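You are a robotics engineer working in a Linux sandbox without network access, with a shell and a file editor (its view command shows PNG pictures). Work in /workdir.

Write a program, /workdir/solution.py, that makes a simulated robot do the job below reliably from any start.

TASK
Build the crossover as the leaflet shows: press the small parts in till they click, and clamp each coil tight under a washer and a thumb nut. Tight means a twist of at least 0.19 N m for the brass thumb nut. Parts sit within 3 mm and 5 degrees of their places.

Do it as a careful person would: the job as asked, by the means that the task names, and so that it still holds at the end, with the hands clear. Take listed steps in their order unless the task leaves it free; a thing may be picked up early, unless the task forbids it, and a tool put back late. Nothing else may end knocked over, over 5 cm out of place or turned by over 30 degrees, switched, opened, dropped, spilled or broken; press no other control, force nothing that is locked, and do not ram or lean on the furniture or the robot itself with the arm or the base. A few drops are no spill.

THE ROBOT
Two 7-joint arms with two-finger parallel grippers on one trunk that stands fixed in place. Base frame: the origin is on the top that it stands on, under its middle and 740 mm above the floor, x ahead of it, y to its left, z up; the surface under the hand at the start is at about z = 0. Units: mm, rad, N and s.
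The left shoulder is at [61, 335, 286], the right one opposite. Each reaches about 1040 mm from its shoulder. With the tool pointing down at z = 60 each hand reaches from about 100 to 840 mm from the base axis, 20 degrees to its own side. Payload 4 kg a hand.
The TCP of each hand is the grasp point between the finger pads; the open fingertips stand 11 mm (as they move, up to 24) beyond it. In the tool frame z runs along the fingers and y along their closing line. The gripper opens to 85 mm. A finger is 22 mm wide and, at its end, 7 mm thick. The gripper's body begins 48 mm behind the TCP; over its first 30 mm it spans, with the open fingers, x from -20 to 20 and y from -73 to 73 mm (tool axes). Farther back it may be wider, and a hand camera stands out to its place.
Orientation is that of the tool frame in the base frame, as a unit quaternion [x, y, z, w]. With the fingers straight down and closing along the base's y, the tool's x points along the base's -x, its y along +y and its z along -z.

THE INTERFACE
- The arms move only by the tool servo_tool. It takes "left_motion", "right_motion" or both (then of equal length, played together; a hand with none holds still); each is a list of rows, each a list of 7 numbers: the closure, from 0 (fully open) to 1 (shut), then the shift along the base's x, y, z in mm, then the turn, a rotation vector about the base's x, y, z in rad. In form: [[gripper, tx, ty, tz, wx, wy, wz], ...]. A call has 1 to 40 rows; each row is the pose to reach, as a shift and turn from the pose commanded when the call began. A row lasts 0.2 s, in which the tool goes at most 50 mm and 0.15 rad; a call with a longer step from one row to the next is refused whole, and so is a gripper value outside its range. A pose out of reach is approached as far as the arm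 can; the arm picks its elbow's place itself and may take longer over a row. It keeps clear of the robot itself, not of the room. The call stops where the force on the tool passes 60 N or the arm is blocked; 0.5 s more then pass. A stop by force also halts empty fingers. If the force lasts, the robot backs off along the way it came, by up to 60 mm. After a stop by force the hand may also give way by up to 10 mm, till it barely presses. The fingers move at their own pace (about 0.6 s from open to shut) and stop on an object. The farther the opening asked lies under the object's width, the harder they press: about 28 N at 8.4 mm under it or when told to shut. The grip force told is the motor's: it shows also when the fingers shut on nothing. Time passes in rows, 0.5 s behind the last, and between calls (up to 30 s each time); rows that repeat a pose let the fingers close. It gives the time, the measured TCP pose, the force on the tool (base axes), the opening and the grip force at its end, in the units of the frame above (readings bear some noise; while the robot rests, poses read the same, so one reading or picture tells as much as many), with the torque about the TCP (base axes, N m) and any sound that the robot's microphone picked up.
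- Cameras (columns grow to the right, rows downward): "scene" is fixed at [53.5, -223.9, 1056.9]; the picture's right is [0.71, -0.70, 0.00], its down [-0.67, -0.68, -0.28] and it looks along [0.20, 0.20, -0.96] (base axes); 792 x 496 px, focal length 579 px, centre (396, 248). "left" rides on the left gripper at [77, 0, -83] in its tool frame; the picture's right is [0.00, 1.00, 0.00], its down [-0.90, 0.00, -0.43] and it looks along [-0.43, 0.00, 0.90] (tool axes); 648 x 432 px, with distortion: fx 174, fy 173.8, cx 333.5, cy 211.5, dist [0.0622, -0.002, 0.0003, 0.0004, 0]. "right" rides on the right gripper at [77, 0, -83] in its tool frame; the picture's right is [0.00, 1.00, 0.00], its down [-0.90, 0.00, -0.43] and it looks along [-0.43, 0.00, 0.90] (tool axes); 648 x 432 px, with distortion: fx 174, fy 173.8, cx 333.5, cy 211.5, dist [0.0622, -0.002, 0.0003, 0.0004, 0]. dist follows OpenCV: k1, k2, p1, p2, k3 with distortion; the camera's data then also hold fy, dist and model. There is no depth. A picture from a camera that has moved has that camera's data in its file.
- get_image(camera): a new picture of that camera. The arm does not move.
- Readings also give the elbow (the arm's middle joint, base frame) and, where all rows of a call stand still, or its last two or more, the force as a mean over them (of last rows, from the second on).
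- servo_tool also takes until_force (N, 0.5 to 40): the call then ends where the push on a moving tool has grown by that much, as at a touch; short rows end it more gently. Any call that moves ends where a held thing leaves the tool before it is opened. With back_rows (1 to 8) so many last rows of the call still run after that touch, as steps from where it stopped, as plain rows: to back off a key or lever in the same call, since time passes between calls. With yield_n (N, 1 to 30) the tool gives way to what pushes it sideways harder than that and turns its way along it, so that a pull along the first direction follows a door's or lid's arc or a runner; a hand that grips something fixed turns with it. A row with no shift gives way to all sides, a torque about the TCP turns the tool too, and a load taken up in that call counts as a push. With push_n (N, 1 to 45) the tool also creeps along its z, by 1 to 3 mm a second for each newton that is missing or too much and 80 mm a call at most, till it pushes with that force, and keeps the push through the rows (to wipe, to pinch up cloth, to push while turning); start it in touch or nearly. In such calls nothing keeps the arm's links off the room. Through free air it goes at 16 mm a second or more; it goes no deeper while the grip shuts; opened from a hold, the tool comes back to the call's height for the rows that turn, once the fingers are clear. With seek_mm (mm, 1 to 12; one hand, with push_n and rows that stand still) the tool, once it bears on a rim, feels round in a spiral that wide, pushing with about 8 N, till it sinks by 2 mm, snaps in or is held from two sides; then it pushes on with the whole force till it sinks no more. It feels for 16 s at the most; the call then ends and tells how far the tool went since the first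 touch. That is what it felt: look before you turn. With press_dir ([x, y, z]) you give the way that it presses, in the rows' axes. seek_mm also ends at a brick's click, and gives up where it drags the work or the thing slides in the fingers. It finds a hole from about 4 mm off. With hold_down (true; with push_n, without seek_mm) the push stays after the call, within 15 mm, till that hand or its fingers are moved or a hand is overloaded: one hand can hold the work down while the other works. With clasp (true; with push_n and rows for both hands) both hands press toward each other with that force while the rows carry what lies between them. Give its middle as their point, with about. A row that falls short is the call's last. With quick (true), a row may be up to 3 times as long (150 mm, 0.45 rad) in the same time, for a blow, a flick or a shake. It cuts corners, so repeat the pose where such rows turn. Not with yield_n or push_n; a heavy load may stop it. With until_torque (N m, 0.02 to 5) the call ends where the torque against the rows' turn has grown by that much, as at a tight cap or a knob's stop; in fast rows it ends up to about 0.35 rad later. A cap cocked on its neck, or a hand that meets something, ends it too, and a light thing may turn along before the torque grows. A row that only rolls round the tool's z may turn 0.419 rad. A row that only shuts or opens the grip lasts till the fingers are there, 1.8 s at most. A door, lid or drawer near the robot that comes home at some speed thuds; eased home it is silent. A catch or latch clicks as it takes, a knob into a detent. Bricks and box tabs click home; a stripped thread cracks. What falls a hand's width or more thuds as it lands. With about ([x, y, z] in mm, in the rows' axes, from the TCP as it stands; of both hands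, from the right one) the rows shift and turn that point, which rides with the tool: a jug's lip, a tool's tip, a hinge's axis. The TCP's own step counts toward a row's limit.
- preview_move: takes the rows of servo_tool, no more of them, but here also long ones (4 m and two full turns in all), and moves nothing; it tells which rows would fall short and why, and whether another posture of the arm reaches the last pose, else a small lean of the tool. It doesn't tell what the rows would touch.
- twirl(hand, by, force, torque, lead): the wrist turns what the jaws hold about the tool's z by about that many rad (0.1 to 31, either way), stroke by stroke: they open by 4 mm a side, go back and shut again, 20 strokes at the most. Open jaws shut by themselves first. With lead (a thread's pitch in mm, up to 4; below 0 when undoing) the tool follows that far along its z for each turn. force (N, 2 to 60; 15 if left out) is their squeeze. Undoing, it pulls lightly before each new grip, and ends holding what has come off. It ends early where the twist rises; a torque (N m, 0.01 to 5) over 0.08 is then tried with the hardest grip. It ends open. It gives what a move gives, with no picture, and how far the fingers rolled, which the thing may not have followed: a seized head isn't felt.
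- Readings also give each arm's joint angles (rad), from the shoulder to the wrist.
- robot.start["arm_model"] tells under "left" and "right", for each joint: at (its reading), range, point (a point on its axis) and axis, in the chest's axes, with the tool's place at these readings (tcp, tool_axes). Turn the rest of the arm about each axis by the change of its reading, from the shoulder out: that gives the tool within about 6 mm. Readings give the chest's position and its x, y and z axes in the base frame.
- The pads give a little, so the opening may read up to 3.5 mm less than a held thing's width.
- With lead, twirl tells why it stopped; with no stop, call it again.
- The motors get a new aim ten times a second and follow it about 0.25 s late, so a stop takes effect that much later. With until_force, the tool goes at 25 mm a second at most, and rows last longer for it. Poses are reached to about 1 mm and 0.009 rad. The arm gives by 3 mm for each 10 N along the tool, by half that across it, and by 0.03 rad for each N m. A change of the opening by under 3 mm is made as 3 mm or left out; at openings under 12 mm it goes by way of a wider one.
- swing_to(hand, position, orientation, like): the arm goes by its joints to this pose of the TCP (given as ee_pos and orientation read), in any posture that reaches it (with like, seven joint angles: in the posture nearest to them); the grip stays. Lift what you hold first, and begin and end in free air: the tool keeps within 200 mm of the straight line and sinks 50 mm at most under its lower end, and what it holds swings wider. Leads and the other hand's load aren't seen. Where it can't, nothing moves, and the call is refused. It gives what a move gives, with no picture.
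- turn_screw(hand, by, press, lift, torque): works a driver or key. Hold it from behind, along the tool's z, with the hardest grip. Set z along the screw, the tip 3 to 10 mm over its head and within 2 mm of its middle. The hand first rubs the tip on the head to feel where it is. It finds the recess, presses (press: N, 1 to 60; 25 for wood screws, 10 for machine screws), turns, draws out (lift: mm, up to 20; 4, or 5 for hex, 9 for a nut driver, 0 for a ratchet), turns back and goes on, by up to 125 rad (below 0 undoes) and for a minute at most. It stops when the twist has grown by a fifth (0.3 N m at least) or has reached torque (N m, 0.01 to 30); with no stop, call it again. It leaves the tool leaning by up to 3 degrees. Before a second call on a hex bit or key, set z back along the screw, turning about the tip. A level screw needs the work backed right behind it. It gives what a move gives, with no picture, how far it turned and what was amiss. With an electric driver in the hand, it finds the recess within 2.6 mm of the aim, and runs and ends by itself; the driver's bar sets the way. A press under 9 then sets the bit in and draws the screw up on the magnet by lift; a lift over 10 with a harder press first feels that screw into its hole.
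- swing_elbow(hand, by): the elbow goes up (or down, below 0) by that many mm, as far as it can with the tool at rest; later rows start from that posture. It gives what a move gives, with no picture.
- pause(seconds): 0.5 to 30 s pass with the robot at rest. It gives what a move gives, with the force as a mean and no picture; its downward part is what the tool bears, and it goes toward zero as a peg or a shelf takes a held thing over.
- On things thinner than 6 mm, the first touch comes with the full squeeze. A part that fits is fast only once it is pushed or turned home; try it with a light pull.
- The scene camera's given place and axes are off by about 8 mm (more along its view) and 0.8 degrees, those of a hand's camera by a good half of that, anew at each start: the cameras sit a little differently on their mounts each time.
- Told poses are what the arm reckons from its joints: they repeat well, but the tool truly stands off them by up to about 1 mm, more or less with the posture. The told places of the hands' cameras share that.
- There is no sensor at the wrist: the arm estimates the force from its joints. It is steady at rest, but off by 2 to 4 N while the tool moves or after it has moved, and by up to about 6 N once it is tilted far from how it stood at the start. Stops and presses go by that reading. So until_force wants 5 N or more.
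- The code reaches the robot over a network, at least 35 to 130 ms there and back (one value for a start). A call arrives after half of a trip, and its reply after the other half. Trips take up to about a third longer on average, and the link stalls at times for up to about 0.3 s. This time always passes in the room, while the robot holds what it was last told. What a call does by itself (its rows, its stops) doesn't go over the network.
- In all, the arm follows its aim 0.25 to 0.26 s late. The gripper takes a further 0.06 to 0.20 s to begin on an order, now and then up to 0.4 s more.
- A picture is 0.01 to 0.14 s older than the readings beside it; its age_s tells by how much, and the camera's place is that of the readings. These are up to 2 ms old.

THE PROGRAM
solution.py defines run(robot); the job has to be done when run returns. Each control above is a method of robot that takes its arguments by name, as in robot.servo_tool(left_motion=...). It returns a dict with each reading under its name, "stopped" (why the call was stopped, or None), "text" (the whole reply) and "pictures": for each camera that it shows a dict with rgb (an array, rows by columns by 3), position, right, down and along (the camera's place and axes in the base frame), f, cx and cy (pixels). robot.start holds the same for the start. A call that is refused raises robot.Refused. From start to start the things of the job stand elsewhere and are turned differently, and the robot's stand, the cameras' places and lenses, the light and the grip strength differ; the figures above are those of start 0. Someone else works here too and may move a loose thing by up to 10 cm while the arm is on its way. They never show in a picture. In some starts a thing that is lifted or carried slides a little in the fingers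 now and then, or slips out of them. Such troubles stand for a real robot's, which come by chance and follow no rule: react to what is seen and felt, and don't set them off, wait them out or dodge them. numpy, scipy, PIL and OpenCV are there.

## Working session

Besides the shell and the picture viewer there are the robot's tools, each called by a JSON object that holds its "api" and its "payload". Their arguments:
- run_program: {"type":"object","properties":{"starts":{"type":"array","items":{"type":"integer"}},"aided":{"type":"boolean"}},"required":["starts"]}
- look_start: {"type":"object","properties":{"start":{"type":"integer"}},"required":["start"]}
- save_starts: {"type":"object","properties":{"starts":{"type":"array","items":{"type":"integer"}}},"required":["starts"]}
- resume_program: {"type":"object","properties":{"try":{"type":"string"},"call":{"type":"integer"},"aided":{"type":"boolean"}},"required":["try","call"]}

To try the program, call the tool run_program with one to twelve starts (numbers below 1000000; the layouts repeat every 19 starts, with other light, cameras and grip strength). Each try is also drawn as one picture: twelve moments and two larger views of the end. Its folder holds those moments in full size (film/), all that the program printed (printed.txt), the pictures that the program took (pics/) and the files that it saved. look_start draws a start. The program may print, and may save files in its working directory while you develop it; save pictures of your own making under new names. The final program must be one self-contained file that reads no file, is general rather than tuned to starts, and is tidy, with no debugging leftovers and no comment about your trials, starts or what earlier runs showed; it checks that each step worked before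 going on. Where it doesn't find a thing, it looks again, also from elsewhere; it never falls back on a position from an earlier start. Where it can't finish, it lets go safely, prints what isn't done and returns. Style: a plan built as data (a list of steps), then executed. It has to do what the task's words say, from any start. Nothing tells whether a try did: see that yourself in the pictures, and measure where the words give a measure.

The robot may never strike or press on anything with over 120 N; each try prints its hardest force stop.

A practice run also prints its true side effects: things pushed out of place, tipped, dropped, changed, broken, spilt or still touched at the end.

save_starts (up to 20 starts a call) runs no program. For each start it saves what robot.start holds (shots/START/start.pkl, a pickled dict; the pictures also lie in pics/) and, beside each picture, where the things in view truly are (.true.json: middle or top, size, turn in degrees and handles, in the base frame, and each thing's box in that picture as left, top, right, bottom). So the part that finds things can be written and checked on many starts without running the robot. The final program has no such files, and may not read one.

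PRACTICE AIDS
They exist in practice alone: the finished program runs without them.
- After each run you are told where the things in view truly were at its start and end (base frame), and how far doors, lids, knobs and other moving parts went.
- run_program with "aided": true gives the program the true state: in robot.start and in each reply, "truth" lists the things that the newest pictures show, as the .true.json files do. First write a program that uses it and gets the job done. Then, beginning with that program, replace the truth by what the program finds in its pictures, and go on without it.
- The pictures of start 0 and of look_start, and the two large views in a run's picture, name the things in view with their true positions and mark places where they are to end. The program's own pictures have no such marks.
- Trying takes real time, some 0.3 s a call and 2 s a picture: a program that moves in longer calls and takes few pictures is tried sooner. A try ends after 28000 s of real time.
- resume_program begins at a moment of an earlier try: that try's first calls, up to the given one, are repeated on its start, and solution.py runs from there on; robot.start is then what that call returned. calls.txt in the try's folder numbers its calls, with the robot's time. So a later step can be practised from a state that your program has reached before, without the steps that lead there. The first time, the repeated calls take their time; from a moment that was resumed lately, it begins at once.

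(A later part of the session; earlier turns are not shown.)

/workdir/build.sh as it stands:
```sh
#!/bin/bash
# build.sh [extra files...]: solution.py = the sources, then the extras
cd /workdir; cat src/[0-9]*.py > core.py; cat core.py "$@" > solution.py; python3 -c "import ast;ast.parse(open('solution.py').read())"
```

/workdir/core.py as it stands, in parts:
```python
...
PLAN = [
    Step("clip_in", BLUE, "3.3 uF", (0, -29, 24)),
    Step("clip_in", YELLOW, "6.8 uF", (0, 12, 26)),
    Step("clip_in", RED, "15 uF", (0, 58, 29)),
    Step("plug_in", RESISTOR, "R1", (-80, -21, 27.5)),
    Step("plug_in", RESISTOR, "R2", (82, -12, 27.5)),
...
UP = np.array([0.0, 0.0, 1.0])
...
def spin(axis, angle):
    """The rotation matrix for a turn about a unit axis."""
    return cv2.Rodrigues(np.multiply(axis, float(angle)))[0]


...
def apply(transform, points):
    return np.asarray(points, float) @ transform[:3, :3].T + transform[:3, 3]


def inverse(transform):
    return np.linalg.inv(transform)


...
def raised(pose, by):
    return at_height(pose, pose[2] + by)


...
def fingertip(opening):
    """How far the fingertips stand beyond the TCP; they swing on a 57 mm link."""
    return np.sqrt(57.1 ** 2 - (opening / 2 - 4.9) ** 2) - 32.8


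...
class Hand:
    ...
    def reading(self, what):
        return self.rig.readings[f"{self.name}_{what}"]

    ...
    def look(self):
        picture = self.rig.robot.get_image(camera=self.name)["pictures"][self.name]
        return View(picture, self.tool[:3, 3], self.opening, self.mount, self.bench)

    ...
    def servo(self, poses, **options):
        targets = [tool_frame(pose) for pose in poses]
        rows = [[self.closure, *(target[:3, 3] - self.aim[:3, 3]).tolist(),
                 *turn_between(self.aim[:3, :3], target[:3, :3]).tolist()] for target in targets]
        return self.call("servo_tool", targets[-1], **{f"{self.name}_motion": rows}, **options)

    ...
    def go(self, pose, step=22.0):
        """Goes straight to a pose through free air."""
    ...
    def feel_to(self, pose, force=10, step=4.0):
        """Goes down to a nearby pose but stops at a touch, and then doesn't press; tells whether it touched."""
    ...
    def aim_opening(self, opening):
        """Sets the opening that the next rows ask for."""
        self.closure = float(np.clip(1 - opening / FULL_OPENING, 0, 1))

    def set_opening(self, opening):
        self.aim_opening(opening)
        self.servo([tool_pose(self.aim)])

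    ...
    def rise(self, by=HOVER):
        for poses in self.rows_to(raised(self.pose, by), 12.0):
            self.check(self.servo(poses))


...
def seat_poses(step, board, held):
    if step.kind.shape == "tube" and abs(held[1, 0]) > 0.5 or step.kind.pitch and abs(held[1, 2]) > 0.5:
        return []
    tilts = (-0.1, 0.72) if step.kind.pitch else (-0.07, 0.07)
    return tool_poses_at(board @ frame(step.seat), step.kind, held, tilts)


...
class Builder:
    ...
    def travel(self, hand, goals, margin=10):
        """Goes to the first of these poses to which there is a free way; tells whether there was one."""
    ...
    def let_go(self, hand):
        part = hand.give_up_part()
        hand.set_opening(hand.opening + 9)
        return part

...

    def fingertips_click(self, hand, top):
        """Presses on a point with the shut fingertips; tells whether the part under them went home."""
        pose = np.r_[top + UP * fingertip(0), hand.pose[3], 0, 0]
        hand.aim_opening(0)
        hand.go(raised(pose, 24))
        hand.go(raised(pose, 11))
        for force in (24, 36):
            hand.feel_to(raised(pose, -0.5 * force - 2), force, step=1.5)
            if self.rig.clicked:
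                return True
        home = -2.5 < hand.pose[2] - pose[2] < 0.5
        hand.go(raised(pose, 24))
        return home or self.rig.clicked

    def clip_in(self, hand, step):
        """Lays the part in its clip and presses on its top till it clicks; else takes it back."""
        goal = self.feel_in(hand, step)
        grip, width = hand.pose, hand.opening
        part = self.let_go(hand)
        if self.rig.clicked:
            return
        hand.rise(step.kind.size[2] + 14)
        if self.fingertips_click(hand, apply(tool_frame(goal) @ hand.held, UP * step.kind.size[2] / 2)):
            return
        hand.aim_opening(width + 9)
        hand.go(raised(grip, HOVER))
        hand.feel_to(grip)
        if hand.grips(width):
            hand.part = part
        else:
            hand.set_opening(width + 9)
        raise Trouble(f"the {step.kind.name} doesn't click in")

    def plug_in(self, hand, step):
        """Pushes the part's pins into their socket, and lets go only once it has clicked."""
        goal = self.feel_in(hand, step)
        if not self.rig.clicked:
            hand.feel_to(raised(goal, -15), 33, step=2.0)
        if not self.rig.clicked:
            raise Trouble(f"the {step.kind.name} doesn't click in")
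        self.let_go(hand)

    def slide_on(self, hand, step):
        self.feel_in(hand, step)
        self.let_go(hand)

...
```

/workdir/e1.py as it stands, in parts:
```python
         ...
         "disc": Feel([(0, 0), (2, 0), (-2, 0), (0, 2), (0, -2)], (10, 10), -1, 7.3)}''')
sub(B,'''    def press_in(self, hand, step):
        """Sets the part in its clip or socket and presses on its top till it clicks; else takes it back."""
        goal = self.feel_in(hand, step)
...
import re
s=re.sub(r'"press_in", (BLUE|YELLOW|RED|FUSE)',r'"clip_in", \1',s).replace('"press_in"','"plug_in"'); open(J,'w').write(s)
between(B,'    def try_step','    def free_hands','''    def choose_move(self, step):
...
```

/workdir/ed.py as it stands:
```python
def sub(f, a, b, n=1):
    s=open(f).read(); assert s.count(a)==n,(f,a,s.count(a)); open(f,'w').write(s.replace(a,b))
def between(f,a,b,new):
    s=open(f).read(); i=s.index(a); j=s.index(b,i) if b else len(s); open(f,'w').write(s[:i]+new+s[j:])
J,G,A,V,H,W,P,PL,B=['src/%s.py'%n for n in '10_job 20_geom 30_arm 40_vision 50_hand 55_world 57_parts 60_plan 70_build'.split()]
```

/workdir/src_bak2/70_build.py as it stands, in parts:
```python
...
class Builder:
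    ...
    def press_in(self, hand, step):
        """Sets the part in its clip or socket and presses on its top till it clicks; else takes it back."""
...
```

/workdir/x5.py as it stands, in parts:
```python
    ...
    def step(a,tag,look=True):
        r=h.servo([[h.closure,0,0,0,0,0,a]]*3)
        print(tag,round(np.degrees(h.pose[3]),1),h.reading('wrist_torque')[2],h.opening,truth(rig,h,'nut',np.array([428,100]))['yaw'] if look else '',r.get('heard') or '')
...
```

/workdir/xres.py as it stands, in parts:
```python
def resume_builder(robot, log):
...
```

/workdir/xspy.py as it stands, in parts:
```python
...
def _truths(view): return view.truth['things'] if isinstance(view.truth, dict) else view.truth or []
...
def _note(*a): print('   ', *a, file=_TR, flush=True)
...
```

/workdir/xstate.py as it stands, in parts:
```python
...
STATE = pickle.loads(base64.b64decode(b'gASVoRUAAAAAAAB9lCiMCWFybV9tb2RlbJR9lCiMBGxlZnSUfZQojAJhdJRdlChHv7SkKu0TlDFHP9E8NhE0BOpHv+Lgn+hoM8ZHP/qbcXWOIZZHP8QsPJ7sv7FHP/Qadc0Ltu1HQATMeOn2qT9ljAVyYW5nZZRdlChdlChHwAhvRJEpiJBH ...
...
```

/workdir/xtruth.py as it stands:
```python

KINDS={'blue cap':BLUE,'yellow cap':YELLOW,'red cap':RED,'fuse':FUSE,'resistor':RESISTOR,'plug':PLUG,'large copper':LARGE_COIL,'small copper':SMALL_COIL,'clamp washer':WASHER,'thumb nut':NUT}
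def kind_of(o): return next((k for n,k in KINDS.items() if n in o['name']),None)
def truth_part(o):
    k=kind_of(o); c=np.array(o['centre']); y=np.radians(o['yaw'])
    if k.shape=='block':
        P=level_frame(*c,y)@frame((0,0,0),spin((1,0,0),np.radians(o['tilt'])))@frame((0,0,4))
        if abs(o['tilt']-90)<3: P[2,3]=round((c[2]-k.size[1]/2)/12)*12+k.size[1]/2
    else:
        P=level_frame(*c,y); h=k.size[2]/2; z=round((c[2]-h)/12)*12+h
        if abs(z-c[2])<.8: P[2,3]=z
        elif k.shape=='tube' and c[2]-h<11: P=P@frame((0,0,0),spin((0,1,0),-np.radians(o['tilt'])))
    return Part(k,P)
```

```bash
cd /workdir && head -24 runs/028_start42/trace.txt | cut -c1-250; grep -A12 "^161\|CARRIED resistor" runs/025_start42/trace.txt | head -14 | cut -c1-250
```

```text
162 298.8 [2.4] r go<drive<carry<over_seat (3, array([ 1.  ,  0.  ,  0.  , 44.56,  0.  ,  0.  ,  0.  ]))  -> [351.    97.9   96.9    0.01   0.65  -0.  ] j7 0.9 w 48.0 F [-0.6, -1.6, -0.4] Tz 0.24   
163 299.6 [1.1] r swing<drive<carry<over_seat None  -> [350.9   98.2   96.5    0.01   0.65  -0.  ] j7 0.9 w 48.0 F [-0.6, -1.6, -0.4] Tz 0.25   
164 300.7 [2.0] r go<drive<carry<over_seat (3, array([  1.  ,   0.  ,   0.  , -44.39,   0.  ,   0.  ,   0.  ]))  -> [351.    98.9   52.3    0.01   0.65   0.  ] j7 0.8 w 48.0 F [-1.0, -1.8, -0.5] Tz 0.4   
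    CARRIED resistor [0. 0. 0.] true[-1.3  1.  -0.5] tilt 0
166 301.6 [1.4] r go<over_seat<feel_in (1, array([ 1.,  0.,  0., -3.,  0.,  0.,  0.]))  -> [351.5   98.4   49.6    0.01   0.65  -0.  ] j7 0.8 w 48.0 F [0.2, -2.2, 0.3] Tz 0.41   
    GOAL resistor [351.35, 98.54, 37.54, 0.01, 0.65, 0.0]
167 303.5 [3.6] r feel_to<feel_in<plug_in (8, array([  1.,   0.,   0., -20.,   0.,   0.,   0.])) {'until_force': 10} -> [351.8   99.1   42.1    0.01   0.66   0.  ] j7 0.7 w 48.0 F [0.4, -2.4, 0.5] Tz 0.47 stopped in row 7 (right hand): the force on t
168 305.3 [3.6] r feel_to<feel_in<plug_in (6, array([  1.  ,   0.  ,   0.  , -12.56,  -0.  ,   0.  ,  -0.  ])) {'until_force': 20} -> [351.6   99.3   38.5    0.01   0.66   0.  ] j7 0.7 w 48.0 F [-2.3, -4.4, 15.6] Tz 0.34   
169 306.0 [1.6] r feel_to<feel_in<plug_in (1, array([ 1.  , -0.2 ,  0.2 ,  8.96,  0.  , -0.01, -0.  ]))  -> [351.7   99.3   38.6    0.01   0.66   0.  ] j7 0.7 w 48.0 F [2.6, -1.7, 0.5] Tz 0.32   
170 308.2 [4.6] r feel_to<plug_in (8, array([  1.  ,   0.1 ,   0.  , -15.96,  -0.  ,   0.01,   0.  ])) {'until_force': 33} -> [351.5   99.4   38.1    0.     0.67   0.  ] j7 0.7 w 48.0 F [-3.8, -9.7, 31.0] Tz 0.37   
171 308.9 [1.7] r feel_to<plug_in<run (1, array([ 1.  , -0.2 ,  0.1 , 15.56,  0.  , -0.02, -0.  ]))  -> [351.5   99.4   38.1    0.     0.66   0.  ] j7 0.7 w 48.0 F [3.2, -2.0, 0.9] Tz 0.47   
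TROUBLE the resistor doesn't click in
-- 3 resistor t=309 view 1 call 171
172 311.0 [4.4] r rise<free_hands<do (6, array([ 1.  ,  0.  ,  0.  , 66.9 , -0.  ,  0.01,  0.  ]))  -> [351.1   98.4  105.1    0.     0.65   0.  ] j7 0.9 w 48.0 F [0.6, -2.1, -5.3] Tz 0.34   
173 315.5 [8.9] r swing<drive<carry<lay_down<free_hands None  -> [ 253.8  -100.1   229.     -1.87   -0.      0.  ] j7 0.4 w 48.0 F [-0.9, 0.1, -5.3] Tz -0.06   
174 319.4 [8.2] r swing<drive<carry<lay_down<free_hands None  -> [456.   -41.2  135.5   -1.56  -0.27   0.45] j7 0.2 w 48.0 F [-1.4, -1.1, -0.4] Tz 0.01   
175 323.8 [9.8] r swing<drive<carry<lay_down<free_hands None  -> [223.3   14.2   95.4   -1.04  -0.92   0.01] j7 -0.1 w 48.0 F [-3.2, 5.7, 0.2] Tz -0.1   
176 324.7 [1.7] r go<drive<carry<lay_down (2, array([  1.,   0.,   0., -36.,   0.,   0.,   0.]))  -> [220.2   18.6   61.8   -1.03  -0.93   0.01] j7 0.0 w 48.0 F [-4.7, 13.9, 4.3] Tz 0.25   
177 325.5 [1.6] r go<drive<carry<lay_down (1, array([ 1.  ,  5.28, -6.59, -3.  , -0.02,  0.01, -0.02]))  -> [220.8   18.2   61.7   -1.03  -0.94   0.01] j7 0.0 w 48.0 F [-10.3, 28.8, 6.8] Tz 0.61   
178 326.2 [1.6] r go<drive<carry<lay_down (1, array([ 1.  ,  4.68, -6.19, -2.9 , -0.02, -0.01, -0.02]))  -> [222.    16.7   60.9   -1.04  -0.93   0.01] j7 0.0 w 48.4 F [-15.1, 38.5, 8.1] Tz 0.65   
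TROUBLE the right hand fell short
179 327.6 [2.8] r rise<free_hands<do (4, array([ 1. ,  0. ,  0. , 44.1,  0. ,  0. ,  0. ]))  -> [227.8    9.3  100.5   -1.06  -0.91   0.  ] j7 -0.2 w 48.4 F [-8.5, 23.1, 4.8] Tz 0.11   
180 328.6 [1.8] r swing<drive<carry<lay_down<free_hands None  -> [224.6   11.    94.3   -1.05  -0.91   0.01] j7 -0.1 w 48.4 F [-1.9, -0.4, -1.5] Tz 0.05   
181 329.5 [2.1] r go<drive<carry<lay_down (2, array([  1.,   0.,   0., -36.,   0.,   0.,   0.]))  -> [223.9   14.8   61.3   -1.04  -0.92   0.01] j7 0.0 w 48.4 F [-3.1, 4.5, 5.3] Tz 0.11   
    CARRIED resistor [0. 0. 0.] true[-1.5  0.2 -0.6] tilt 0
162 298.4 [1.5] r go<over_seat<feel_in (1, array([ 1.,  0.,  0., -3.,  0.,  0.,  0.]))  -> [351.    98.7   50.2    0.01   0.65  -0.  ] j7 0.8 w 48.0 F [0.4, -2.4, 0.4] Tz 0.49   
    GOAL resistor [351.35, 98.54, 37.54, 0.01, 0.65, 0.0]
163 300.4 [4.0] r feel_to<feel_in<press_in (8, array([  1.,   0.,   0., -20.,   0.,   0.,   0.])) {'until_force': 10} -> [351.5   99.2   41.5    0.01   0.66   0.  ] j7 0.7 w 48.0 F [0.0, -2.4, 0.6] Tz 0.33 stopped in row 7 (right hand): the force on 
164 302.3 [3.9] r feel_to<feel_in<press_in (5, array([  1.  ,   0.  ,   0.  , -11.96,  -0.  ,   0.01,  -0.  ])) {'until_force': 20} -> [351.7   98.9   38.9    0.01   0.65   0.  ] j7 0.7 w 48.0 F [0.4, -2.3, 0.2] Tz 0.33 stopped in row 5 (right hand):
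165 303.2 [1.5] r set_opening<let_go<press_in<try_step (1, array([0.33, 0.  , 0.  , 0.  , 0.  , 0.  , 0.  ]))  -> [350.7   98.7   38.8    0.     0.65   0.  ] j7 0.7 w 56.9 F [0.0, -1.1, 0.2] Tz 0.23   
166 304.4 [1.2] r rise<press_in<try_step<do (3, array([ 0.33, -1.  , -0.2 , 26.9 , -0.  ,  0.  , -0.  ]))  -> [350.    97.8   65.8    0.01   0.64   0.  ] j7 0.8 w 56.9 F [-0.1, -1.7, -0.2] Tz -0.01   
167 306.0 [1.8] r go<fingertips_click<press_in<try_step (5, array([ 1.  , 17.3 ,  0.29, 15.9 , -0.  ,  0.65,  0.  ]))  -> [367.1   98.2   81.7    0.01  -0.01  -0.  ] j7 1.8 w 0.0 F [-1.0, 0.2, 0.0] Tz 0.3   
168 306.7 [0.9] r go<fingertips_click<press_in<try_step (1, array([  1.,   0.,   0., -13.,   0.,   0.,   0.]))  -> [367.6   98.5   68.1    0.01  -0.01  -0.  ] j7 1.8 w 0.0 F [-0.5, -0.1, -0.6] Tz 0.12   
169 310.8 [6.6] r feel_to<fingertips_click<press_in (17, array([  1.,   0.,   0., -25.,   0.,   0.,   0.])) {'until_force': 24} -> [367.6   99.3   57.7    0.01  -0.01  -0.  ] j7 1.7 w 0.0 F [-0.7, -1.7, -0.3] Tz 0.25 stopped in row 17 (right hand): t
-- 4 resistor t=311 view 33 call 169
170 312.1 [1.9] r rise<free_hands<do (4, array([ 1. ,  0. ,  0. , 47.3,  0. ,  0. ,  0. ]))  -> [367.8   98.5  104.2    0.01  -0.01  -0.  ] j7 1.8 w 0.0 F [-0.2, -0.5, -1.0] Tz 0.15   
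   pick right at [ 518. -243.    6.] yaw/tilt [-0.11  0.  ] w 48 rank 3.1 rest [220. -99.]
--
```

View /workdir/runs/028_start42/film.png

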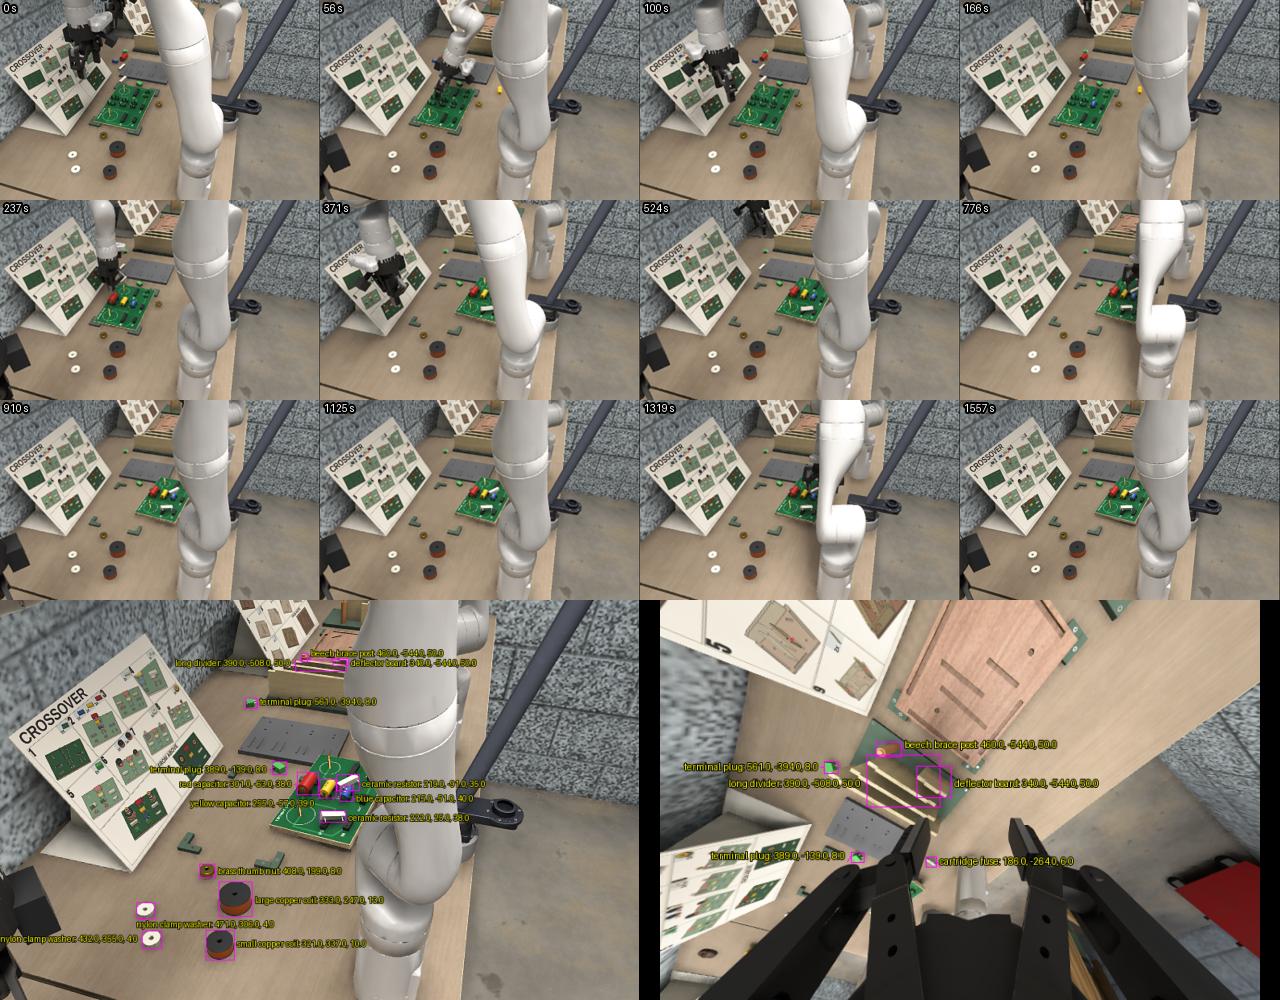

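```bash
cd /workdir && cat > xexp.py <<'EOF'

def _run(robot):
    b = resume_builder(robot, STATE); step = PLAN[STATE['step']]; hand = next(h for h in b.rig.hands if h.part)
    def show(t):
        v = hand.look(); print(t, hand.pose, b.rig.clicked, [(o['centre'], o['tilt'], o['yaw']) for o in _truths(v) if o['name'] in ('crossover board', 'ceramic resistor')], flush=True)
    show('held')
    p = hand.pose; Q = spin(UP, p[3])
    for d in ((0, 3.5, 0), (0, -3.5, 0)):
        r = hand.servo([np.r_[p[:3] + Q @ d, p[3:]]], until_force=8); print(d, r['stopped'], hand.reading('contact_force'), hand.pose - p, b.rig.clicked)
    hand.servo([p])
    b.let_go(hand); show('released')
    hand.rise(27); show('risen')
    pose = np.r_[apply(hand.board, step.seat) + UP * (6.5 + fingertip(0)), p[3], 0, 0]
    hand.aim_opening(0); hand.go(raised(pose, 24)); hand.go(raised(pose, 8))
    for f in (6, 12, 18, 24):
        hand.feel_to(raised(pose, -0.5 * f - 2), f, step=1.0); print(f, hand.pose[2] - pose[2], b.rig.clicked)
    hand.rise(); show('pressed')
EOF
./build.sh xtruth.py xlog.py xspy.py xres.py xstate.py xexp.py; sed -n 168,173p runs/028_start42/calls.txt
```

```text
168 305.3 s servo_tool
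169 306.0 s servo_tool
170 308.2 s servo_tool
171 308.9 s servo_tool
172 311.0 s servo_tool
173 315.5 s swing_to
```

{"api": "resume_program", "payload": {"try": "028_start42", "call": 171, "aided": true}}

```text
start 42: the program ran to its end; ended at 330 s after 16 calls; force stops 0; side effects: none; picture: runs/029_start42/film.png
truly, at the start (base frame, mm): large copper coil middle [333.0, 247.0, 13.0], turned 89.0 degrees; nylon clamp washer middle [432.0, 355.0, 4.0], turned -145.0 degrees; small copper coil middle [321.0, 337.0, 10.0], turned -169.0 degrees; nylon clamp washer middle [471.0, 306.0, 4.0], turned -2.0 degrees; brass thumb nut middle [267.0, -25.0, 8.0], turned 23.0 degrees; brass thumb nut middle [408.0, 199.0, 8.0], turned -81.0 degrees; red capacitor middle [543.0, -326.0, 13.0], turned 84.0 degrees; yellow capacitor middle [206.0, -135.0, 10.0], turned -76.0 degrees; blue capacitor middle [573.0, -282.0, 8.0], turned 170.0 degrees; cartridge fuse middle [186.0, -264.0, 6.0], turned -7.0 degrees; ceramic resistor middle [478.0, -145.0, 7.0], turned -99.0 degrees; ceramic resistor middle [523.0, -243.0, 7.0], turned -97.0 degrees; terminal plug middle [389.0, -139.0, 8.0], turned 149.0 degrees; terminal plug middle [561.0, -394.0, 8.0], turned 122.0 degrees; leaflet middle [639.0, 29.0, 133.0], turned -89.0 degrees; crossover board middle [390.0, 20.0, 27.0], turned -90.0 degrees
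truly, at the end (base frame, mm): large copper coil middle [333.0, 247.0, 13.0], turned 89.0 degrees; nylon clamp washer middle [432.0, 355.0, 4.0], turned -145.0 degrees; small copper coil middle [321.0, 337.0, 10.0], turned -169.0 degrees; nylon clamp washer middle [471.0, 306.0, 4.0], turned -2.0 degrees; brass thumb nut middle [267.0, -25.0, 8.0], turned 23.0 degrees; brass thumb nut middle [408.0, 199.0, 8.0], turned -81.0 degrees; red capacitor middle [448.0, 21.0, 29.0], turned 90.0 degrees; yellow capacitor middle [402.0, 20.0, 26.0], turned -90.0 degrees; blue capacitor middle [361.0, 21.0, 24.0], turned -90.0 degrees; ceramic resistor middle [369.0, 100.0, 24.0], turned 90.0 degrees; ceramic resistor middle [523.0, -243.0, 7.0], turned -97.0 degrees; terminal plug middle [389.0, -139.0, 8.0], turned 149.0 degrees; terminal plug middle [561.0, -394.0, 8.0], turned 122.0 degrees; crossover board middle [390.0, 20.0, 27.0], turned -90.0 degrees; leaflet middle [639.0, 29.0, 133.0], turned -89.0 degrees; tall thumb nut middle [449.0, 832.0, 79.0], turned -90.0 degrees
held [351.5   99.1   38.3    0.     0.66   0.  ] False [([368.0, 100.0, 25.0], 1, 90.0), ([523.0, -243.0, 7.0], 90, -97.0), ([390.0, 20.0, 27.0], 0, -90.0)]
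(0, 3.5, 0) None [0.5, -5.7, 2.3] [-0.2  0.7 -0.1 -0.  -0.  -0. ] False
(0, -3.5, 0) stopped in row 1 (right hand): the force on the tool changed by as much as was asked; the commanded pose now lies on the row's line, as far along as the tool got [1.0, -1.6, -0.8] [-0.2 -0.3  0.   0.   0.   0. ] False
released [351.2   99.    38.2    0.     0.67  -0.01] False [([368.0, 100.0, 25.0], 1, 90.0), ([523.0, -243.0, 7.0], 90, -97.0), ([390.0, 20.0, 27.0], 0, -90.0)]
risen [351.1   99.1   65.2    0.     0.67  -0.01] False [([368.0, 100.0, 25.0], 1, 90.0), ([523.0, -243.0, 7.0], 90, -97.0), ([390.0, 20.0, 27.0], 0, -90.0)]
6 1.1994521176306492 False
12 -0.40054788236935224 True
18 -0.40054788236935224 True
24 -0.3005478823693508 True
pressed [366.    98.4   93.2    0.01   0.     0.  ] True [([369.0, 100.0, 24.0], 0, 90.0), ([523.0, -243.0, 7.0], 90, -97.0), ([390.0, 20.0, 27.0], 0, -90.0)]
real 34 s; sim 329.8
```

```bash
cd /workdir && python3 - <<'EOF'
from ed import *
between(B,'    def plug_in','    def slide_on','')
sub(B,'''    def clip_in(self, hand, step):
        """Lays the part in its clip and presses''','''    def press_in(self, hand, step):
        """Sets the part in its clip or socket and presses''')
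s=open(J).read().replace('"clip_in"','"press_in"').replace('"plug_in"','"press_in"'); open(J,'w').write(s)
between(B,'    def fingertips_click','    def press_in','''    def fingertips_click(self, hand, top):
        """Presses on a point with the shut fingertips; tells whether the part under them clicked."""
        pose = np.r_[top + UP * fingertip(0), hand.pose[3], 0, 0]
        hand.aim_opening(0)
        hand.go(raised(pose, 24))
        hand.go(raised(pose, 11))
        for force in (24, 36):
            hand.feel_to(raised(pose, -0.5 * force - 2), force, step=1.5)
            if self.rig.clicked:
                return True
        hand.go(raised(pose, 24))
        return self.rig.clicked

''')
EOF
cat > xdrop.py <<'EOF'

# ---- stress: each part is let fall once over the board
_over2, _dropped, _do3 = Builder.over_seat, set(), Builder.do
def _over3(self, hand, step):
    if step not in _dropped:
        _dropped.add(step); rng = np.random.default_rng(int(abs(hand.board[0, 3] * 1000)) + PLAN.index(step))
        for _ in range(20):
            at = apply(hand.board, (rng.uniform(-115, 115), rng.uniform(-80, 80), 0)); goals = seat_poses(step, hand.board, hand.held)
            goals = [np.r_[g[:2] + at[:2] - apply(hand.board, step.seat)[:2], g[2] - step.seat[2] + 82, g[3] + rng.uniform(-.8, .8), g[4] + rng.uniform(-.3, .1), rng.uniform(-.15, .15)] for g in goals]
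            if self.travel(hand, goals, 5):
                _note('DROP', step.kind.name, apply(inverse(hand.board), (hand.tool @ hand.held)[:3, 3]).round())
                hand.set_opening(min(85, hand.opening + 20)); hand.set_opening(0)
    return _over2(self, hand, step)
Builder.over_seat = _over3
def _do4(self, step):
    try: _do3(self, step)
    except Failure as f: print('FAILED', step.kind.name, step.fitting, f); _note('FAILED', step.kind.name)
Builder.do = _do4
PLAN_ALL = PLAN
Builder.screw_on = Builder.slide_on
EOF
./build.sh xtruth.py xlog.py xspy.py xdrop.py
```

```text
(no output)
```

{"api": "run_program", "payload": {"starts": [43,44,45,46,47,48,49,51,52,53], "aided": true}}

```text
start 43: the program ran to its end; ended at 3506 s after 1396 calls; force stops 0; side effects: none; picture: runs/030_start43/film.png
truly, at the start (base frame, mm): large copper coil middle [239.0, 112.0, 13.0], turned -73.0 degrees; nylon clamp washer middle [232.0, 201.0, 4.0], turned 65.0 degrees; small copper coil middle [151.0, 332.0, 10.0], turned -115.0 degrees; nylon clamp washer middle [605.0, 296.0, 4.0], turned 127.0 degrees; brass thumb nut middle [259.0, 292.0, 8.0], turned 76.0 degrees; brass thumb nut middle [233.0, 346.0, 8.0], turned -163.0 degrees; red capacitor middle [258.0, 3.0, 13.0], turned -120.0 degrees; yellow capacitor middle [445.0, -274.0, 22.0], turned 83.0 degrees; blue capacitor middle [537.0, -302.0, 8.0], turned -156.0 degrees; cartridge fuse middle [355.0, -318.0, 18.0], turned -2.0 degrees; ceramic resistor middle [147.0, -219.0, 7.0], turned 135.0 degrees; ceramic resistor middle [221.0, -254.0, 7.0], turned 110.0 degrees; terminal plug middle [303.0, -373.0, 8.0], turned -42.0 degrees; terminal plug middle [246.0, -121.0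, 8.0], turned -89.0 degrees; leaflet middle [617.0, 40.0, 133.0], turned -89.0 degrees; crossover board middle [390.0, 20.0, 27.0], turned -90.0 degrees
truly, at the end (base frame, mm): large copper coil middle [427.0, 101.0, 25.0], turned -14.0 degrees; nylon clamp washer middle [427.0, 101.0, 42.0], turned -70.0 degrees; small copper coil middle [434.0, -61.0, 22.0], turned 142.0 degrees; nylon clamp washer middle [434.0, -61.0, 36.0], turned 36.0 degrees; brass thumb nut middle [428.0, 100.0, 59.0], turned 83.0 degrees; brass thumb nut middle [434.0, -62.0, 53.0], turned -17.0 degrees; red capacitor middle [448.0, 21.0, 29.0], turned 90.0 degrees; yellow capacitor middle [104.0, -248.0, 10.0], turned -13.0 degrees; blue capacitor middle [396.0, 18.0, 20.0], turned -3.0 degrees; cartridge fuse middle [332.0, -61.0, 22.0], turned -90.0 degrees; ceramic resistor middle [369.0, 100.0, 24.0], turned -90.0 degrees; ceramic resistor middle [219.0, 21.0, 11.0], turned 30.0 degrees; terminal plug middle [323.0, 20.0, 26.0], turned -90.0 degrees; terminal plug middle [326.0, 100.0, 26.0], turned -90.0 degrees; deflector board middle [340.0, -544.0, 50.0], turned 0.0 degrees; long divider middle [390.0, -508.0, 50.0], turned 0.0 degrees
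3.3 uF: the blue capacitor slipped out of the fingers
3.3 uF: no blue capacitor is to be seen
3.3 uF: no blue capacitor is to be seen
3.3 uF: no blue capacitor is to be seen
3.3 uF: no blue capacitor is to be seen
3.3 uF: no blue capacitor is to be seen
FAILED blue capacitor 3.3 uF the blue capacitor could not be fitted
6.8 uF: the yellow capacitor slipped out of the fingers
6.8 uF: there is no safe way to take the yellow capacitor
6.8 uF: there is no safe way to take the yellow capacitor
6.8 uF: there is no safe way to take the yellow capacitor
6.8 uF: there is no safe way to take the yellow capacitor
6.8 uF: there is no safe way to take the yellow capacitor
FAILED yellow capacitor 6.8 uF the yellow capacitor could not be fitted
15 uF: the red capacitor slipped out of the fingers
R1: the resistor slipped out of the fingers
R1: the resistor doesn't click in
R2: the resistor slipped out of the fingers
R2: the resistor doesn't click in
R2: the resistor doesn't click in
R2: the resistor doesn't click in
R2: the resistor doesn't click in
R2: there is no safe way to take the resistor
FAILED resistor R2 the resistor could not be fitted
2 A: the fuse slipped out of the fingers
IN: the terminal plug slipped out of the fingers
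OUT: the terminal plug slipped out of the fingers
left stud: the large coil slipped out of the fingers
left stud: there is no safe way to take the large coil
right stud: the small coil slipped out of the fingers
left stud: the washer slipped out of the fingers
right stud: the washer slipped out of the fingers
left stud: the thumb nut slipped out of the fingers
right stud: the thumb nut slipped out of the fingers
The crossover is built.
real 4003 s; sim 3505.8

start 44: the program ran to its end; ended at 4209 s after 1572 calls; force stops 0; side effects: none; picture: runs/030_start44/film.png
truly, at the start (base frame, mm): large copper coil middle [403.0, 394.0, 13.0], turned 5.0 degrees; nylon clamp washer middle [419.0, 318.0, 4.0], turned -166.0 degrees; small copper coil middle [296.0, 310.0, 10.0], turned -159.0 degrees; nylon clamp washer middle [246.0, -20.0, 4.0], turned 83.0 degrees; brass thumb nut middle [109.0, 227.0, 8.0], turned 145.0 degrees; brass thumb nut middle [298.0, 189.0, 8.0], turned 138.0 degrees; red capacitor middle [470.0, -370.0, 13.0], turned 65.0 degrees; yellow capacitor middle [463.0, -273.0, 22.0], turned 139.0 degrees; blue capacitor middle [248.0, -72.0, 8.0], turned -62.0 degrees; cartridge fuse middle [338.0, -249.0, 18.0], turned -165.0 degrees; ceramic resistor middle [211.0, -336.0, 7.0], turned 92.0 degrees; ceramic resistor middle [247.0, -150.0, 7.0], turned 93.0 degrees; terminal plug middle [181.0, -180.0, 8.0], turned 4.0 degrees; terminal plug middle [296.0, -345.0, 8.0], turned -53.0 degrees; spine board middle [390.0, -436.0, 50.0], turned 0.0 degrees; end board middle [390.0, -472.0, 50.0], turned 0.0 degrees
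truly, at the end (base frame, mm): large copper coil middle [411.0, -37.0, 25.0], turned -23.0 degrees; nylon clamp washer middle [428.0, 100.0, 16.0], turned 54.0 degrees; small copper coil middle [220.0, -102.0, 10.0], turned -65.0 degrees; nylon clamp washer middle [450.0, 91.0, 20.0], turned -3.0 degrees; brass thumb nut middle [434.0, -62.0, 53.0], turned -146.0 degrees; brass thumb nut middle [349.0, 117.0, 25.0], turned 101.0 degrees; red capacitor middle [448.0, 20.0, 29.0], turned -90.0 degrees; yellow capacitor middle [402.0, 20.0, 26.0], turned 90.0 degrees; blue capacitor middle [361.0, 19.0, 24.0], turned 90.0 degrees; cartridge fuse middle [332.0, -62.0, 22.0], turned -90.0 degrees; ceramic resistor middle [357.0, -96.0, 23.0], turned 110.0 degrees; ceramic resistor middle [369.0, 100.0, 24.0], turned 90.0 degrees; terminal plug middle [425.0, 143.0, 25.0], turned 47.0 degrees; terminal plug middle [335.0, -344.0, 8.0], turned -64.0 degrees; deflector board middle [340.0, -544.0, 50.0], turned 0.0 degrees; long divider middle [390.0, -508.0, 50.0], turned 0.0 degrees
 fuse slipped out of the fingers
2 A: the fingers didn't get the fuse squarely
IN: there is no safe way to take the terminal plug
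IN: there is no safe way to take the terminal plug
IN: the terminal plug slipped out of the fingers
IN: the fingers didn't get the terminal plug squarely
IN: the fingers didn't get the terminal plug squarely
IN: the fingers didn't get the terminal plug squarely
FAILED terminal plug IN the terminal plug could not be fitted
OUT: the fingers didn't get the terminal plug squarely
OUT: the fingers didn't get the terminal plug squarely
OUT: the fingers didn't get the terminal plug squarely
OUT: the fingers didn't get the terminal plug squarely
OUT: the fingers didn't get the terminal plug squarely
OUT: the fingers didn't get the terminal plug squarely
FAILED terminal plug OUT the terminal plug could not be fitted
left stud: the large coil slipped out of the fingers
left stud: no large coil is to be seen
left stud: no large coil is to be seen
left stud: no large coil is to be seen
left stud: no large coil is to be seen
left stud: no large coil is to be seen
FAILED large coil left stud the large coil could not be fitted
right stud: the small coil slipped out of the fingers
right stud: the small coil doesn't find its way in
right stud: the small coil doesn't find its way in
right stud: the small coil doesn't find its way in
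right stud: the small coil doesn't find its way in
right stud: the small coil doesn't find its way in
FAILED small coil right stud the small coil could not be fitted
left stud: the washer slipped out of the fingers
right stud: there is no safe way to take the washer
right stud: there is no safe way to take the washer
right stud: there is no safe way to take the washer
right stud: there is no safe way to take the washer
right stud: there is no safe way to take the washer
right stud: there is no safe way to take the washer
FAILED washer right stud the washer could not be fitted
left stud: the thumb nut slipped out of the fingers
left stud: the thumb nut slipped out of the fingers
left stud: the fingers didn't get the thumb nut squarely
left stud: the fingers didn't get the thumb nut squarely
left stud: the fingers didn't get the thumb nut squarely
left stud: the fingers didn't get the thumb nut squarely
FAILED thumb nut left stud the thumb nut could not be fitted
right stud: the thumb nut slipped out of the fingers
right stud: the fingers didn't get the thumb nut squarely
The crossover is built.
real 5782 s; sim 4208.8

start 45: the program ran to its end; ended at 611 s after 277 calls; force stops 0; side effects: none; picture: runs/030_start45/film.png
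truly, at the start (base frame, mm): large copper coil middle [252.0, 63.0, 13.0], turned -59.0 degrees; nylon clamp washer middle [305.0, 384.0, 4.0], turned -145.0 degrees; small copper coil middle [309.0, 201.0, 10.0], turned 149.0 degrees; nylon clamp washer middle [177.0, 325.0, 4.0], turned 163.0 degrees; brass thumb nut middle [474.0, 316.0, 8.0], turned -99.0 degrees; brass thumb nut middle [449.0, 215.0, 8.0], turned 137.0 degrees; red capacitor middle [430.0, -355.0, 13.0], turned 150.0 degrees; yellow capacitor middle [479.0, -285.0, 22.0], turned -94.0 degrees; blue capacitor middle [447.0, -224.0, 20.0], turned 179.0 degrees; cartridge fuse middle [374.0, -144.0, 6.0], turned -117.0 degrees; ceramic resistor middle [173.0, -313.0, 7.0], turned 20.0 degrees; ceramic resistor middle [76.0, -130.0, 7.0], turned 88.0 degrees; terminal plug middle [574.0, -372.0, 8.0], turned 48.0 degrees; terminal plug middle [604.0, -231.0, 8.0], turned 131.0 degrees; spine board middle [390.0, -436.0, 50.0], turned 0.0 degrees; leaflet middle [635.0, 32.0, 133.0], turned -92.0 degrees
truly, at the end (base frame, mm): large copper coil middle [252.0, 63.0, 13.0], turned -59.0 degrees; nylon clamp washer middle [305.0, 384.0, 4.0], turned -145.0 degrees; small copper coil middle [309.0, 201.0, 10.0], turned 149.0 degrees; nylon clamp washer middle [177.0, 325.0, 4.0], turned 163.0 degrees; brass thumb nut middle [474.0, 316.0, 8.0], turned -99.0 degrees; brass thumb nut middle [449.0, 215.0, 8.0], turned 137.0 degrees; red capacitor middle [448.0, 21.0, 29.0], turned -90.0 degrees; yellow capacitor middle [402.0, 20.0, 26.0], turned 90.0 degrees; blue capacitor middle [361.0, 19.0, 24.0], turned -90.0 degrees; cartridge fuse middle [374.0, -144.0, 6.0], turned -117.0 degrees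; ceramic resistor middle [173.0, -313.0, 7.0], turned 20.0 degrees; ceramic resistor middle [376.0, 218.0, 7.0], turned -59.0 degrees; terminal plug middle [574.0, -372.0, 8.0], turned 48.0 degrees; terminal plug middle [604.0, -231.0, 8.0], turned 131.0 degrees; crossover board middle [390.0, 20.0, 27.0], turned -90.0 degrees; deflector board middle [340.0, -544.0, 50.0], turned 0.0 degrees
 of the other's way
left stud: the left hand has no way out of the other's way
left stud: the left hand has no way out of the other's way
left stud: the left hand has no way out of the other's way
left stud: the left hand has no way out of the other's way
FAILED large coil left stud the large coil could not be fitted
right stud: the left hand has no way out of the other's way
right stud: the left hand has no way out of the other's way
right stud: the left hand has no way out of the other's way
right stud: the left hand has no way out of the other's way
right stud: the left hand has no way out of the other's way
right stud: the left hand has no way out of the other's way
FAILED small coil right stud the small coil could not be fitted
left stud: the left hand has no way out of the other's way
left stud: the left hand has no way out of the other's way
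left stud: the left hand has no way out of the other's way
left stud: the left hand has no way out of the other's way
left stud: the left hand has no way out of the other's way
left stud: the left hand has no way out of the other's way
FAILED washer left stud the washer could not be fitted
right stud: the left hand has no way out of the other's way
right stud: the left hand has no way out of the other's way
right stud: the left hand has no way out of the other's way
right stud: the left hand has no way out of the other's way
right stud: the left hand has no way out of the other's way
right stud: the left hand has no way out of the other's way
FAILED washer right stud the washer could not be fitted
left stud: the left hand has no way out of the other's way
left stud: the left hand has no way out of the other's way
left stud: the left hand has no way out of the other's way
left stud: the left hand has no way out of the other's way
left stud: the left hand has no way out of the other's way
left stud: the left hand has no way out of the other's way
FAILED thumb nut left stud the thumb nut could not be fitted
right stud: the left hand has no way out of the other's way
right stud: the left hand has no way out of the other's way
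right stud: the left hand has no way out of the other's way
right stud: the left hand has no way out of the other's way
right stud: the left hand has no way out of the other's way
right stud: the left hand has no way out of the other's way
FAILED thumb nut right stud the thumb nut could not be fitted
the left hand has no way out of the other's way
The crossover is built.
real 1270 s; sim 610.6

start 46: the program ran to its end; ended at 4506 s after 1565 calls; force stops 0; side effects: none; picture: runs/030_start46/film.png
truly, at the start (base frame, mm): large copper coil middle [94.0, 65.0, 13.0], turned -165.0 degrees; nylon clamp washer middle [223.0, 174.0, 4.0], turned -174.0 degrees; small copper coil middle [249.0, 340.0, 10.0], turned -86.0 degrees; nylon clamp washer middle [195.0, 39.0, 4.0], turned 41.0 degrees; brass thumb nut middle [319.0, 405.0, 8.0], turned 159.0 degrees; brass thumb nut middle [166.0, 196.0, 8.0], turned -149.0 degrees; red capacitor middle [408.0, -388.0, 13.0], turned -2.0 degrees; yellow capacitor middle [209.0, -354.0, 10.0], turned 88.0 degrees; blue capacitor middle [496.0, -309.0, 8.0], turned -114.0 degrees; cartridge fuse middle [233.0, 17.0, 6.0], turned 51.0 degrees; ceramic resistor middle [477.0, -169.0, 7.0], turned 149.0 degrees; terminal plug middle [117.0, -4.0, 8.0], turned -143.0 degrees; terminal plug middle [255.0, -363.0, 8.0], turned -105.0 degrees; leaflet middle [568.0, 95.0, 133.0], turned -99.0 degrees; spine board middle [340.0, -436.0, 50.0], turned 0.0 degrees; end board middle [340.0, -472.0, 50.0], turned 0.0 degrees
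truly, at the end (base frame, mm): large copper coil middle [346.0, 20.0, 41.0], turned 167.0 degrees; nylon clamp washer middle [385.0, -26.0, 16.0], turned 161.0 degrees; small copper coil middle [383.0, -62.0, 22.0], turned -82.0 degrees; nylon clamp washer middle [378.0, 100.0, 16.0], turned -164.0 degrees; brass thumb nut middle [378.0, 100.0, 59.0], turned 21.0 degrees; brass thumb nut middle [384.0, -62.0, 53.0], turned -123.0 degrees; red capacitor middle [398.0, 19.0, 29.0], turned -90.0 degrees; yellow capacitor middle [360.0, -36.0, 31.0], turned 156.0 degrees; blue capacitor middle [311.0, 19.0, 24.0], turned 90.0 degrees; cartridge fuse middle [203.0, 44.0, 6.0], turned 57.0 degrees; ceramic resistor middle [319.0, 99.0, 24.0], turned -90.0 degrees; ceramic resistor middle [328.0, -62.0, 24.0], turned -90.0 degrees; terminal plug middle [297.0, 76.0, 20.0], turned 98.0 degrees; terminal plug middle [276.0, 100.0, 26.0], turned -90.0 degrees; deflector board middle [290.0, -544.0, 50.0], turned 0.0 degrees; long divider middle [340.0, -508.0, 50.0], turned 0.0 degrees
3.3 uF: the blue capacitor slipped out of the fingers
6.8 uF: the yellow capacitor slipped out of the fingers
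6.8 uF: there is no safe way to take the yellow capacitor
6.8 uF: there is no safe way to take the yellow capacitor
6.8 uF: there is no safe way to take the yellow capacitor
6.8 uF: there is no safe way to take the yellow capacitor
6.8 uF: there is no safe way to take the yellow capacitor
FAILED yellow capacitor 6.8 uF the yellow capacitor could not be fitted
15 uF: the red capacitor slipped out of the fingers
R1: the resistor slipped out of the fingers
R1: the fingers met something on the way down to the resistor
R2: the resistor slipped out of the fingers
2 A: there is no safe way to take the fuse
2 A: there is no safe way to take the fuse
2 A: there is no safe way to take the fuse
2 A: the fingers didn't get the fuse squarely
2 A: there is no safe way to take the fuse
2 A: the fingers didn't get the fuse squarely
FAILED fuse 2 A the fuse could not be fitted
IN: the terminal plug slipped out of the fingers
OUT: no terminal plug is to be seen
OUT: no terminal plug is to be seen
OUT: no terminal plug is to be seen
OUT: no terminal plug is to be seen
OUT: there is no safe way to take the terminal plug
OUT: the terminal plug slipped out of the fingers
FAILED terminal plug OUT the terminal plug could not be fitted
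left stud: the large coil slipped out of the fingers
FAILED large coil left stud the large coil could not be fitted
right stud: the small coil slipped out of the fingers
left stud: the washer slipped out of the fingers
left stud: the fingers met something on the way down to the washer
right stud: there is no safe way to take the washer
right stud: there is no safe way to take the washer
right stud: there is no safe way to take the washer
right stud: there is no safe way to take the washer
right stud: there is no safe way to take the washer
right stud: there is no safe way to take the washer
FAILED washer right stud the washer could not be fitted
left stud: the thumb nut slipped out of the fingers
left stud: the thumb nut slipped out of the fingers
right stud: the thumb nut slipped out of the fingers
The crossover is built.
real 5209 s; sim 4506.4

start 47: the program ran to its end; ended at 4863 s after 1617 calls; force stops 0; side effects: none; picture: runs/030_start47/film.png
truly, at the start (base frame, mm): large copper coil middle [317.0, 241.0, 13.0], turned 82.0 degrees; nylon clamp washer middle [192.0, 217.0, 4.0], turned 82.0 degrees; small copper coil middle [221.0, 363.0, 10.0], turned 2.0 degrees; nylon clamp washer middle [439.0, 311.0, 4.0], turned -7.0 degrees; brass thumb nut middle [472.0, 419.0, 8.0], turned -116.0 degrees; brass thumb nut middle [189.0, 60.0, 8.0], turned 25.0 degrees; red capacitor middle [257.0, -93.0, 13.0], turned 90.0 degrees; yellow capacitor middle [197.0, -56.0, 10.0], turned -92.0 degrees; blue capacitor middle [346.0, -182.0, 20.0], turned 95.0 degrees; cartridge fuse middle [469.0, -74.0, 6.0], turned 99.0 degrees; ceramic resistor middle [321.0, -311.0, 7.0], turned -66.0 degrees; ceramic resistor middle [521.0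, -237.0, 7.0], turned 126.0 degrees; terminal plug middle [380.0, -321.0, 8.0], turned -60.0 degrees; terminal plug middle [603.0, -277.0, 8.0], turned 126.0 degrees; leaflet middle [594.0, 46.0, 133.0], turned -90.0 degrees; crossover board middle [340.0, 70.0, 27.0], turned -90.0 degrees
truly, at the end (base frame, mm): large copper coil middle [378.0, 149.0, 25.0], turned -76.0 degrees; nylon clamp washer middle [378.0, 149.0, 42.0], turned 173.0 degrees; small copper coil middle [431.0, 56.0, 22.0], turned -28.0 degrees; nylon clamp washer middle [365.0, 58.0, 32.0], turned -1.0 degrees; brass thumb nut middle [305.0, 159.0, 25.0], turned -90.0 degrees; brass thumb nut middle [378.0, 150.0, 59.0], turned -176.0 degrees; red capacitor middle [257.0, -93.0, 13.0], turned 90.0 degrees; yellow capacitor middle [391.0, 74.0, 22.0], turned 176.0 degrees; blue capacitor middle [311.0, 69.0, 24.0], turned 90.0 degrees; cartridge fuse middle [292.0, 143.0, 18.0], turned 99.0 degrees; ceramic resistor middle [328.0, -12.0, 24.0], turned -90.0 degrees; ceramic resistor middle [319.0, 150.0, 25.0], turned 90.0 degrees; terminal plug middle [489.0, 100.0, 13.0], turned 87.0 degrees; terminal plug middle [276.0, 150.0, 26.0], turned -90.0 degrees; deflector board middle [290.0, -494.0, 50.0], turned 0.0 degrees; beech brace post middle [410.0, -494.0, 50.0], turned 90.0 degrees
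capacitor
FAILED yellow capacitor 6.8 uF the yellow capacitor could not be fitted
15 uF: there is no safe way to take the red capacitor
15 uF: there is no safe way to take the red capacitor
15 uF: there is no safe way to take the red capacitor
15 uF: there is no safe way to take the red capacitor
15 uF: there is no safe way to take the red capacitor
15 uF: there is no safe way to take the red capacitor
FAILED red capacitor 15 uF the red capacitor could not be fitted
R1: the resistor slipped out of the fingers
R2: the resistor slipped out of the fingers
R2: the resistor doesn't click in
2 A: the fuse slipped out of the fingers
2 A: there is no safe way to take the fuse
2 A: there is no safe way to take the fuse
2 A: there is no safe way to take the fuse
2 A: there is no safe way to take the fuse
2 A: there is no safe way to take the fuse
FAILED fuse 2 A the fuse could not be fitted
IN: the terminal plug slipped out of the fingers
OUT: there is no safe way to take the terminal plug
OUT: there is no safe way to take the terminal plug
OUT: there is no safe way to take the terminal plug
OUT: there is no safe way to take the terminal plug
OUT: there is no safe way to take the terminal plug
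OUT: there is no safe way to take the terminal plug
FAILED terminal plug OUT the terminal plug could not be fitted
left stud: the large coil slipped out of the fingers
right stud: the small coil slipped out of the fingers
right stud: no small coil is to be seen
right stud: no small coil is to be seen
right stud: no small coil is to be seen
right stud: no small coil is to be seen
right stud: no small coil is to be seen
FAILED small coil right stud the small coil could not be fitted
left stud: the washer slipped out of the fingers
right stud: no washer is to be seen
right stud: no washer is to be seen
right stud: no washer is to be seen
right stud: no washer is to be seen
right stud: no washer is to be seen
right stud: no washer is to be seen
FAILED washer right stud the washer could not be fitted
left stud: the thumb nut slipped out of the fingers
right stud: the thumb nut slipped out of the fingers
right stud: there is no safe way to take the thumb nut
right stud: there is no safe way to take the thumb nut
right stud: there is no safe way to take the thumb nut
right stud: there is no safe way to take the thumb nut
right stud: there is no safe way to take the thumb nut
FAILED thumb nut right stud the thumb nut could not be fitted
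The crossover is built.
real 6888 s; sim 4863.2

start 48: the program ran to its end; ended at 5366 s after 1767 calls; force stops 0; side effects: none; picture: runs/030_start48/film.png
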